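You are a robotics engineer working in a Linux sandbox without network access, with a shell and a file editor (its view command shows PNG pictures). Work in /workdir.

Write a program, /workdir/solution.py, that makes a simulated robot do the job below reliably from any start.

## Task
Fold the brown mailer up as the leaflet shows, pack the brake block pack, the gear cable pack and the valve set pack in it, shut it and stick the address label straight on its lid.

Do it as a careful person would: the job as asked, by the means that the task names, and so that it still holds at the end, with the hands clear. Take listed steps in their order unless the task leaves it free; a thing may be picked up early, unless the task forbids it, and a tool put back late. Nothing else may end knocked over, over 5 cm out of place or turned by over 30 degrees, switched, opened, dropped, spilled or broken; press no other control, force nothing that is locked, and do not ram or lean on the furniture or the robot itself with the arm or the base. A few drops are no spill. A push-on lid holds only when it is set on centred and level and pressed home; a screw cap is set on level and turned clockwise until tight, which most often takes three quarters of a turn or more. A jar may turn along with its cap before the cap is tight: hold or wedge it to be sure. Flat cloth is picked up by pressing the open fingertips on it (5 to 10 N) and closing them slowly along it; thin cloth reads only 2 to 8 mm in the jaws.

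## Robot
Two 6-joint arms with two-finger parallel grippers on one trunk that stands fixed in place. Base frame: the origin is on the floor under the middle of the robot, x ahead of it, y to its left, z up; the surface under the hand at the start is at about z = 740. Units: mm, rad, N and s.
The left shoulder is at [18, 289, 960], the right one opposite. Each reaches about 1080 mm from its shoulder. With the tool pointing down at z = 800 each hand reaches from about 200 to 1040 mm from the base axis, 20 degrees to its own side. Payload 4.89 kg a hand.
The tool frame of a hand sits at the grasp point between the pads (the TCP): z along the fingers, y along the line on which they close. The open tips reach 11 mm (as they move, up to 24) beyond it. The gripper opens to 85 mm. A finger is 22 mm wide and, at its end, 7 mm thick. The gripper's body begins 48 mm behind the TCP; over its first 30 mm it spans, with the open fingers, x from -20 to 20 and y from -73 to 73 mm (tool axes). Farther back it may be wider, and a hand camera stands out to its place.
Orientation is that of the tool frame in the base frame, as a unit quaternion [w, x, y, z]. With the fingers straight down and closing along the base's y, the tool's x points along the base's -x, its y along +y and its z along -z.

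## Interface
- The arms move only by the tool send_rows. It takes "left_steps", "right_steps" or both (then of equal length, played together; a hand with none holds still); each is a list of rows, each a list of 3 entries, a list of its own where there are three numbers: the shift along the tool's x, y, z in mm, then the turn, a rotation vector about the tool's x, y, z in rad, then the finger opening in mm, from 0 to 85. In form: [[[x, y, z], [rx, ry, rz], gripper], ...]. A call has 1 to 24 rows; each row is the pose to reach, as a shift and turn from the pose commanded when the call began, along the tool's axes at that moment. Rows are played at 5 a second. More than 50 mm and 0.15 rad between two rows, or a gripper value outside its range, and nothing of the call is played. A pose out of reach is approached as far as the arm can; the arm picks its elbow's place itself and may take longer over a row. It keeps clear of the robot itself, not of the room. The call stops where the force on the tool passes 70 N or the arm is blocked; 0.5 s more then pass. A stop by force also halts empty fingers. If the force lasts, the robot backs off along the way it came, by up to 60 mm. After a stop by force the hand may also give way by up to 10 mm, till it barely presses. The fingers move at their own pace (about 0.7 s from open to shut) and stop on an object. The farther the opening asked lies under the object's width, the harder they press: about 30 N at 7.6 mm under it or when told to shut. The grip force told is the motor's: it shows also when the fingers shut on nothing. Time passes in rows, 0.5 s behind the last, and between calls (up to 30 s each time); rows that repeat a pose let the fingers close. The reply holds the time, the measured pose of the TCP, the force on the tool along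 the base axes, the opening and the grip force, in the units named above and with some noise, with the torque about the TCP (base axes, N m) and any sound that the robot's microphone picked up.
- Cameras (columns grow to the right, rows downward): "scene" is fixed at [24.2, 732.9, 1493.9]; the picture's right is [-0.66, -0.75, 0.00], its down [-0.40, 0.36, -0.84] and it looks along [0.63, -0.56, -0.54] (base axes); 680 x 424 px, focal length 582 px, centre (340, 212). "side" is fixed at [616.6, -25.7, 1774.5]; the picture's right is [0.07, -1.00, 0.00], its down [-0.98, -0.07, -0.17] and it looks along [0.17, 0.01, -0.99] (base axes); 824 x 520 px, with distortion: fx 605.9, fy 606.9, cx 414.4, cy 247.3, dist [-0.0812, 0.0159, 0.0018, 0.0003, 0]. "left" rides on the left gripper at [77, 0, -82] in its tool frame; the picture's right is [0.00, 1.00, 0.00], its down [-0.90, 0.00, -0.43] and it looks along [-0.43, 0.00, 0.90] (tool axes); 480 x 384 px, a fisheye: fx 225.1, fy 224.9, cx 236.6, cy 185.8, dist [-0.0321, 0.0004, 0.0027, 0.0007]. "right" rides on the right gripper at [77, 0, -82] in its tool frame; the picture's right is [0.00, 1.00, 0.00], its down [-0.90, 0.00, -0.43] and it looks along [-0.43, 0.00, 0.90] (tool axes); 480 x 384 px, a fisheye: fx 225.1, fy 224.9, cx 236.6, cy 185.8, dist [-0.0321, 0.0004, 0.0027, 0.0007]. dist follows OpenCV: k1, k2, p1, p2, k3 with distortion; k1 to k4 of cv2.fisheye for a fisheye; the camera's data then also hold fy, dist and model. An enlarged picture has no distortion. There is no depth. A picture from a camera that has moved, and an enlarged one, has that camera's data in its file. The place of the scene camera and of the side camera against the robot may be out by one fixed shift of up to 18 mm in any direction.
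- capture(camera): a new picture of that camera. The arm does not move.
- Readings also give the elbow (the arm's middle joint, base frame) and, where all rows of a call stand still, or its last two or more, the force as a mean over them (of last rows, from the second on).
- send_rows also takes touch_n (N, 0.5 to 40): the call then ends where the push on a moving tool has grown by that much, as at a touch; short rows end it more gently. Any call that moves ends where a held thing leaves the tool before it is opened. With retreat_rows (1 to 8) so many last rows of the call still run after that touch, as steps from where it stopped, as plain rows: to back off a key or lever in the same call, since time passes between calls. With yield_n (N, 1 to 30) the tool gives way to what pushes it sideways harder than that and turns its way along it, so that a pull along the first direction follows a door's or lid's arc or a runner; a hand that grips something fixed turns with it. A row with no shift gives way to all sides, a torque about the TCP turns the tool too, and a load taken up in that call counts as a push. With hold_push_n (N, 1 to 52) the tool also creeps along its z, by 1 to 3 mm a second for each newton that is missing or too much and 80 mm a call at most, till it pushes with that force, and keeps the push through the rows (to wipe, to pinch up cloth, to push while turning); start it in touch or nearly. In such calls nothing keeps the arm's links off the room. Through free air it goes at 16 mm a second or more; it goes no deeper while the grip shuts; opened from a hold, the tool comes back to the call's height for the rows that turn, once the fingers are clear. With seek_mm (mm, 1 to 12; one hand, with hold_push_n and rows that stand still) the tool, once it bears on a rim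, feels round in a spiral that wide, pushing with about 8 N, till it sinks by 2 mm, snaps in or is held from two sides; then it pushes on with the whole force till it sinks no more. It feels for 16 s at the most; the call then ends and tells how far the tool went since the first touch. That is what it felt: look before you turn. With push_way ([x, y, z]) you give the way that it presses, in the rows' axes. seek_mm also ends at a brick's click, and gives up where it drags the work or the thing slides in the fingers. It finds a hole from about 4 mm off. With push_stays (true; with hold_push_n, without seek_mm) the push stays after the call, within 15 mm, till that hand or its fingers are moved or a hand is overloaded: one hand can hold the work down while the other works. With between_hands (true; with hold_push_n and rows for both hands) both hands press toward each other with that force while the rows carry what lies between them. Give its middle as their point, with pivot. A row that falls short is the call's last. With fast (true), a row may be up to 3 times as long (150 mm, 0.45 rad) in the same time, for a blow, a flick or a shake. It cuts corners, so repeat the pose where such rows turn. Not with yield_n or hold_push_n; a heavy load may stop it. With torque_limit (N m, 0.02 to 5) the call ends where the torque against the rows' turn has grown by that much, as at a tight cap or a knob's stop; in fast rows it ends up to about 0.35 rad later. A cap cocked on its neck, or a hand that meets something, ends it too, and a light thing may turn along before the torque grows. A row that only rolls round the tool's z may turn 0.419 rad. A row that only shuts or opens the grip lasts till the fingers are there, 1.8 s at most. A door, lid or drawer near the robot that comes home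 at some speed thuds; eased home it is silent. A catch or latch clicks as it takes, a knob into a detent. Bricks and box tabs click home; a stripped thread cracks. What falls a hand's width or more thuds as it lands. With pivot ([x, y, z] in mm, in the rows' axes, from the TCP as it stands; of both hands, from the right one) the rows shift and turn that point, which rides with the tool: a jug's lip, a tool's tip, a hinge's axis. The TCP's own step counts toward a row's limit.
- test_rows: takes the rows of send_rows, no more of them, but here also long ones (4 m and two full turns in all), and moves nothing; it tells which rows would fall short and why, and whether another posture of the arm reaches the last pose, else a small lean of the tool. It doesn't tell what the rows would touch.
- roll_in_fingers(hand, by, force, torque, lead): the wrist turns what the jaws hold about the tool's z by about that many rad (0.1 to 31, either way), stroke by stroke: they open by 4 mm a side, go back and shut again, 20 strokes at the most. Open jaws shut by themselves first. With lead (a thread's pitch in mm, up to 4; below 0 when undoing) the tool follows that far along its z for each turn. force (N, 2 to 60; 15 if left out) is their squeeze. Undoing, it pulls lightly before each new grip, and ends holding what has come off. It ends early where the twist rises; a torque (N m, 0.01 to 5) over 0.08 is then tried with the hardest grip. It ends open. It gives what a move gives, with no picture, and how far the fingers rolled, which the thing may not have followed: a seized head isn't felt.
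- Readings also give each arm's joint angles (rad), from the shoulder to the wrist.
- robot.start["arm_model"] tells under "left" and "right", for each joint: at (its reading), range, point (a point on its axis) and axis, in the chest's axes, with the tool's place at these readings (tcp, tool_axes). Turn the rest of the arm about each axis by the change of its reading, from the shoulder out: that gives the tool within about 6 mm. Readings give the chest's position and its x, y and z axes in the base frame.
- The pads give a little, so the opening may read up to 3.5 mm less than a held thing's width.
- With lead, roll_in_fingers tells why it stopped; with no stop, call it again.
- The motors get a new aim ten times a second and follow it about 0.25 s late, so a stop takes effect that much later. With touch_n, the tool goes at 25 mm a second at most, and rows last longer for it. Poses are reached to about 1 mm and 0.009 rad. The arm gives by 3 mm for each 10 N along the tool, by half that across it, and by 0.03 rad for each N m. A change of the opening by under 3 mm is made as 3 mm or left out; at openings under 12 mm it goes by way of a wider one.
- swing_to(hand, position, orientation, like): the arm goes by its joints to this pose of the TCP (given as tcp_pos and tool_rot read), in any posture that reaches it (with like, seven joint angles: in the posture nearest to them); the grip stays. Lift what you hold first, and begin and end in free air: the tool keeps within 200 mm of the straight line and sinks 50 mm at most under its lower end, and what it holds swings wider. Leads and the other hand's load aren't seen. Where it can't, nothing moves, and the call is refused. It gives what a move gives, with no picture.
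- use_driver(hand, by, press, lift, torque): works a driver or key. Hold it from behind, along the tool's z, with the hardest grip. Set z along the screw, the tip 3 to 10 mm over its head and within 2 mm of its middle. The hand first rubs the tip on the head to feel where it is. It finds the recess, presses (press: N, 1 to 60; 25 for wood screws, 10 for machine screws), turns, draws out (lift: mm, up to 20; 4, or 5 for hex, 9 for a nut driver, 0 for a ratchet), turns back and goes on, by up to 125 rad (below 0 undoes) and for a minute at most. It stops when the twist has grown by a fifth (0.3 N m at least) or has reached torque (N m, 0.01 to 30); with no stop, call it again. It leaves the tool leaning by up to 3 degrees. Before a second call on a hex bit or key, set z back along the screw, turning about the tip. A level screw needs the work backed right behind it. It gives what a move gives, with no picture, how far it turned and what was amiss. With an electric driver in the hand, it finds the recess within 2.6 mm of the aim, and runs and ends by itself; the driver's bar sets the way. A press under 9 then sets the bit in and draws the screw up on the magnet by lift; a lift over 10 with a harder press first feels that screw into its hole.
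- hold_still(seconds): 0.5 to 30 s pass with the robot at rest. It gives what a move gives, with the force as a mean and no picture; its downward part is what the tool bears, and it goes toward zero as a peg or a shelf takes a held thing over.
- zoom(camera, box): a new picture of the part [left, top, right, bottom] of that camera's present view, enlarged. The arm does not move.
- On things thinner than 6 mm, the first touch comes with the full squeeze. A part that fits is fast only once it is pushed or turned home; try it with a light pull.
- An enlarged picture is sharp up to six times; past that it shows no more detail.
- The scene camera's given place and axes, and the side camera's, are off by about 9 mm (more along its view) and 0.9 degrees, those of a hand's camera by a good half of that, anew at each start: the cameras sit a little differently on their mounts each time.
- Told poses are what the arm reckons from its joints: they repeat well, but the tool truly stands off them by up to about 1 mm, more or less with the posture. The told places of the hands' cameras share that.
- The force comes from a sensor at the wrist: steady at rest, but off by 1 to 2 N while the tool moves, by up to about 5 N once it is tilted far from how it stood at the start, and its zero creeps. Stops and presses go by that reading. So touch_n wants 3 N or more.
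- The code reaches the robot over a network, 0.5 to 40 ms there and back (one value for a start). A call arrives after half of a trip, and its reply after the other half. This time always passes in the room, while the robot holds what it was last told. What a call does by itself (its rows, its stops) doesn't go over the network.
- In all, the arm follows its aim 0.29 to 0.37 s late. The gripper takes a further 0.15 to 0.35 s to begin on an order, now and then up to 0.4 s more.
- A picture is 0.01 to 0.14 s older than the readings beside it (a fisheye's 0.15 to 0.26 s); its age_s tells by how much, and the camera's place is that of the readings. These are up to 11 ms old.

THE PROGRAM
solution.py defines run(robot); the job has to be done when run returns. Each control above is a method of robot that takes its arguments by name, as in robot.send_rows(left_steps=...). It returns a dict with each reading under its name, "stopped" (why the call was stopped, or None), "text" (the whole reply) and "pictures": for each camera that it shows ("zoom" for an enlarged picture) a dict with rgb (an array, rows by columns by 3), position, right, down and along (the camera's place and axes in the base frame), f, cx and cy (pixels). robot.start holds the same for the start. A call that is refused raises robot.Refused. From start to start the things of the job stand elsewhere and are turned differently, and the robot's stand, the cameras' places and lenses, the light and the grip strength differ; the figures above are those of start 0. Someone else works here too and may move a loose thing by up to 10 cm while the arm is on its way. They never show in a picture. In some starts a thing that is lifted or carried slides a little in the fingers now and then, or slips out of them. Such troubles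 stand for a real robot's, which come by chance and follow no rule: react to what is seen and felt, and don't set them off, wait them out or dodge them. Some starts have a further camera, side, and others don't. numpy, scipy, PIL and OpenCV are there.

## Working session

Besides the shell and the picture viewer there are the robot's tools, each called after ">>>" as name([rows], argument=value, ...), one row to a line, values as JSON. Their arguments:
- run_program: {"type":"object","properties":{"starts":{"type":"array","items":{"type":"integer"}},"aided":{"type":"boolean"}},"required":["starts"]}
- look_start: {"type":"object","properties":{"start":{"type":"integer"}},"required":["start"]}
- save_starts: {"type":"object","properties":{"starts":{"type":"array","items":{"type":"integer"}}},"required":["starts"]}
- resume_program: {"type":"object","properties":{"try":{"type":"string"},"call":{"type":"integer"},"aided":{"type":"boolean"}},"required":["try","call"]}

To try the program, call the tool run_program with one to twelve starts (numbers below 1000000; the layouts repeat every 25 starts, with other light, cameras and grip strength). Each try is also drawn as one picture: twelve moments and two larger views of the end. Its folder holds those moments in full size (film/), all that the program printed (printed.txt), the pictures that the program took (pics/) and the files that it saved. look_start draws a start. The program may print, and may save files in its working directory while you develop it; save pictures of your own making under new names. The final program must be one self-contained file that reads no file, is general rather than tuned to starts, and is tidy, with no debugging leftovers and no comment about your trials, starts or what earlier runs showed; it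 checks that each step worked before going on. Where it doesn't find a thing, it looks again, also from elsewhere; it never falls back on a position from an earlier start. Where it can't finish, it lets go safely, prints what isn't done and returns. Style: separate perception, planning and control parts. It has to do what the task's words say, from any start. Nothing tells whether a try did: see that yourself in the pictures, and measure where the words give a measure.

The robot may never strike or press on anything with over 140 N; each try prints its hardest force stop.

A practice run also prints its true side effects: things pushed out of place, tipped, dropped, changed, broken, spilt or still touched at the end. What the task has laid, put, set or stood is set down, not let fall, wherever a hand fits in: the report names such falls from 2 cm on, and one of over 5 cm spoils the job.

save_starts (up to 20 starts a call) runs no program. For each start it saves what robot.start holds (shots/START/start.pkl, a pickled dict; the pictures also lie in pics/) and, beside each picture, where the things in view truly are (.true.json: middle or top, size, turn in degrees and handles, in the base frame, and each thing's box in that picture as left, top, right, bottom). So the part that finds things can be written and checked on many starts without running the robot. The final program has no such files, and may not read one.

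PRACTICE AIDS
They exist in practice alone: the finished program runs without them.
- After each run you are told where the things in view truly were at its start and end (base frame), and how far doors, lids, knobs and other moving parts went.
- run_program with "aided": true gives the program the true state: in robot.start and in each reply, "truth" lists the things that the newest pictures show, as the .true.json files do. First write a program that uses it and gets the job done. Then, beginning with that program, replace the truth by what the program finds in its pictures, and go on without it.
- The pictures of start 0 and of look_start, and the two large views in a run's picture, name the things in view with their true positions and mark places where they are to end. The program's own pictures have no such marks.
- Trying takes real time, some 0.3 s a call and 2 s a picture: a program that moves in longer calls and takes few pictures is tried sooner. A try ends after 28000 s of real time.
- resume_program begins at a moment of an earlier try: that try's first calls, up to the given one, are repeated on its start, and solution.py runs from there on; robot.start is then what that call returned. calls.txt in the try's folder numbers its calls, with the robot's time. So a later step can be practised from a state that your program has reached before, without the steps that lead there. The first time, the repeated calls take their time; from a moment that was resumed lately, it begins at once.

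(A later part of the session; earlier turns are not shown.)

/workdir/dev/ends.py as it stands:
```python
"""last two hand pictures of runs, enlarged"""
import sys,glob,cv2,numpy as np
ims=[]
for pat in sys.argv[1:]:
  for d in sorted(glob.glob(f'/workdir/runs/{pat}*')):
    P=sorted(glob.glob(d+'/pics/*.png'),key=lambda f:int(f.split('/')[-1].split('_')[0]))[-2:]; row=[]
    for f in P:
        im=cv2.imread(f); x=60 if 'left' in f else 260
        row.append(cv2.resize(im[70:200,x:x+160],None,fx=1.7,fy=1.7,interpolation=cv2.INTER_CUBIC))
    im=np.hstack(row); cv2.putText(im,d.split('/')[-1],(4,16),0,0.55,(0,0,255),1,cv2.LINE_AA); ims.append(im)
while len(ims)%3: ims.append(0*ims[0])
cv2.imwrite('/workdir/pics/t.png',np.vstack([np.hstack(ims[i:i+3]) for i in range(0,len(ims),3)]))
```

```bash
cd /workdir; python3 dev/ends.py 109; cmp solution.py runs/109_start777774/solution.py && echo final
```

```text
final
```

View /workdir/pics/t.png

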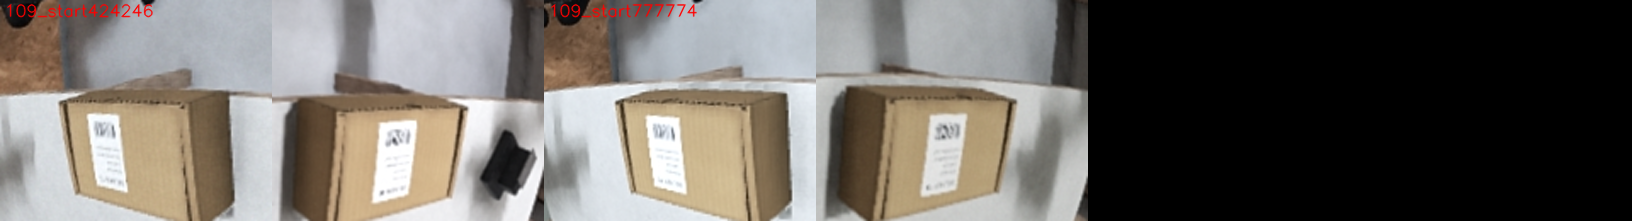

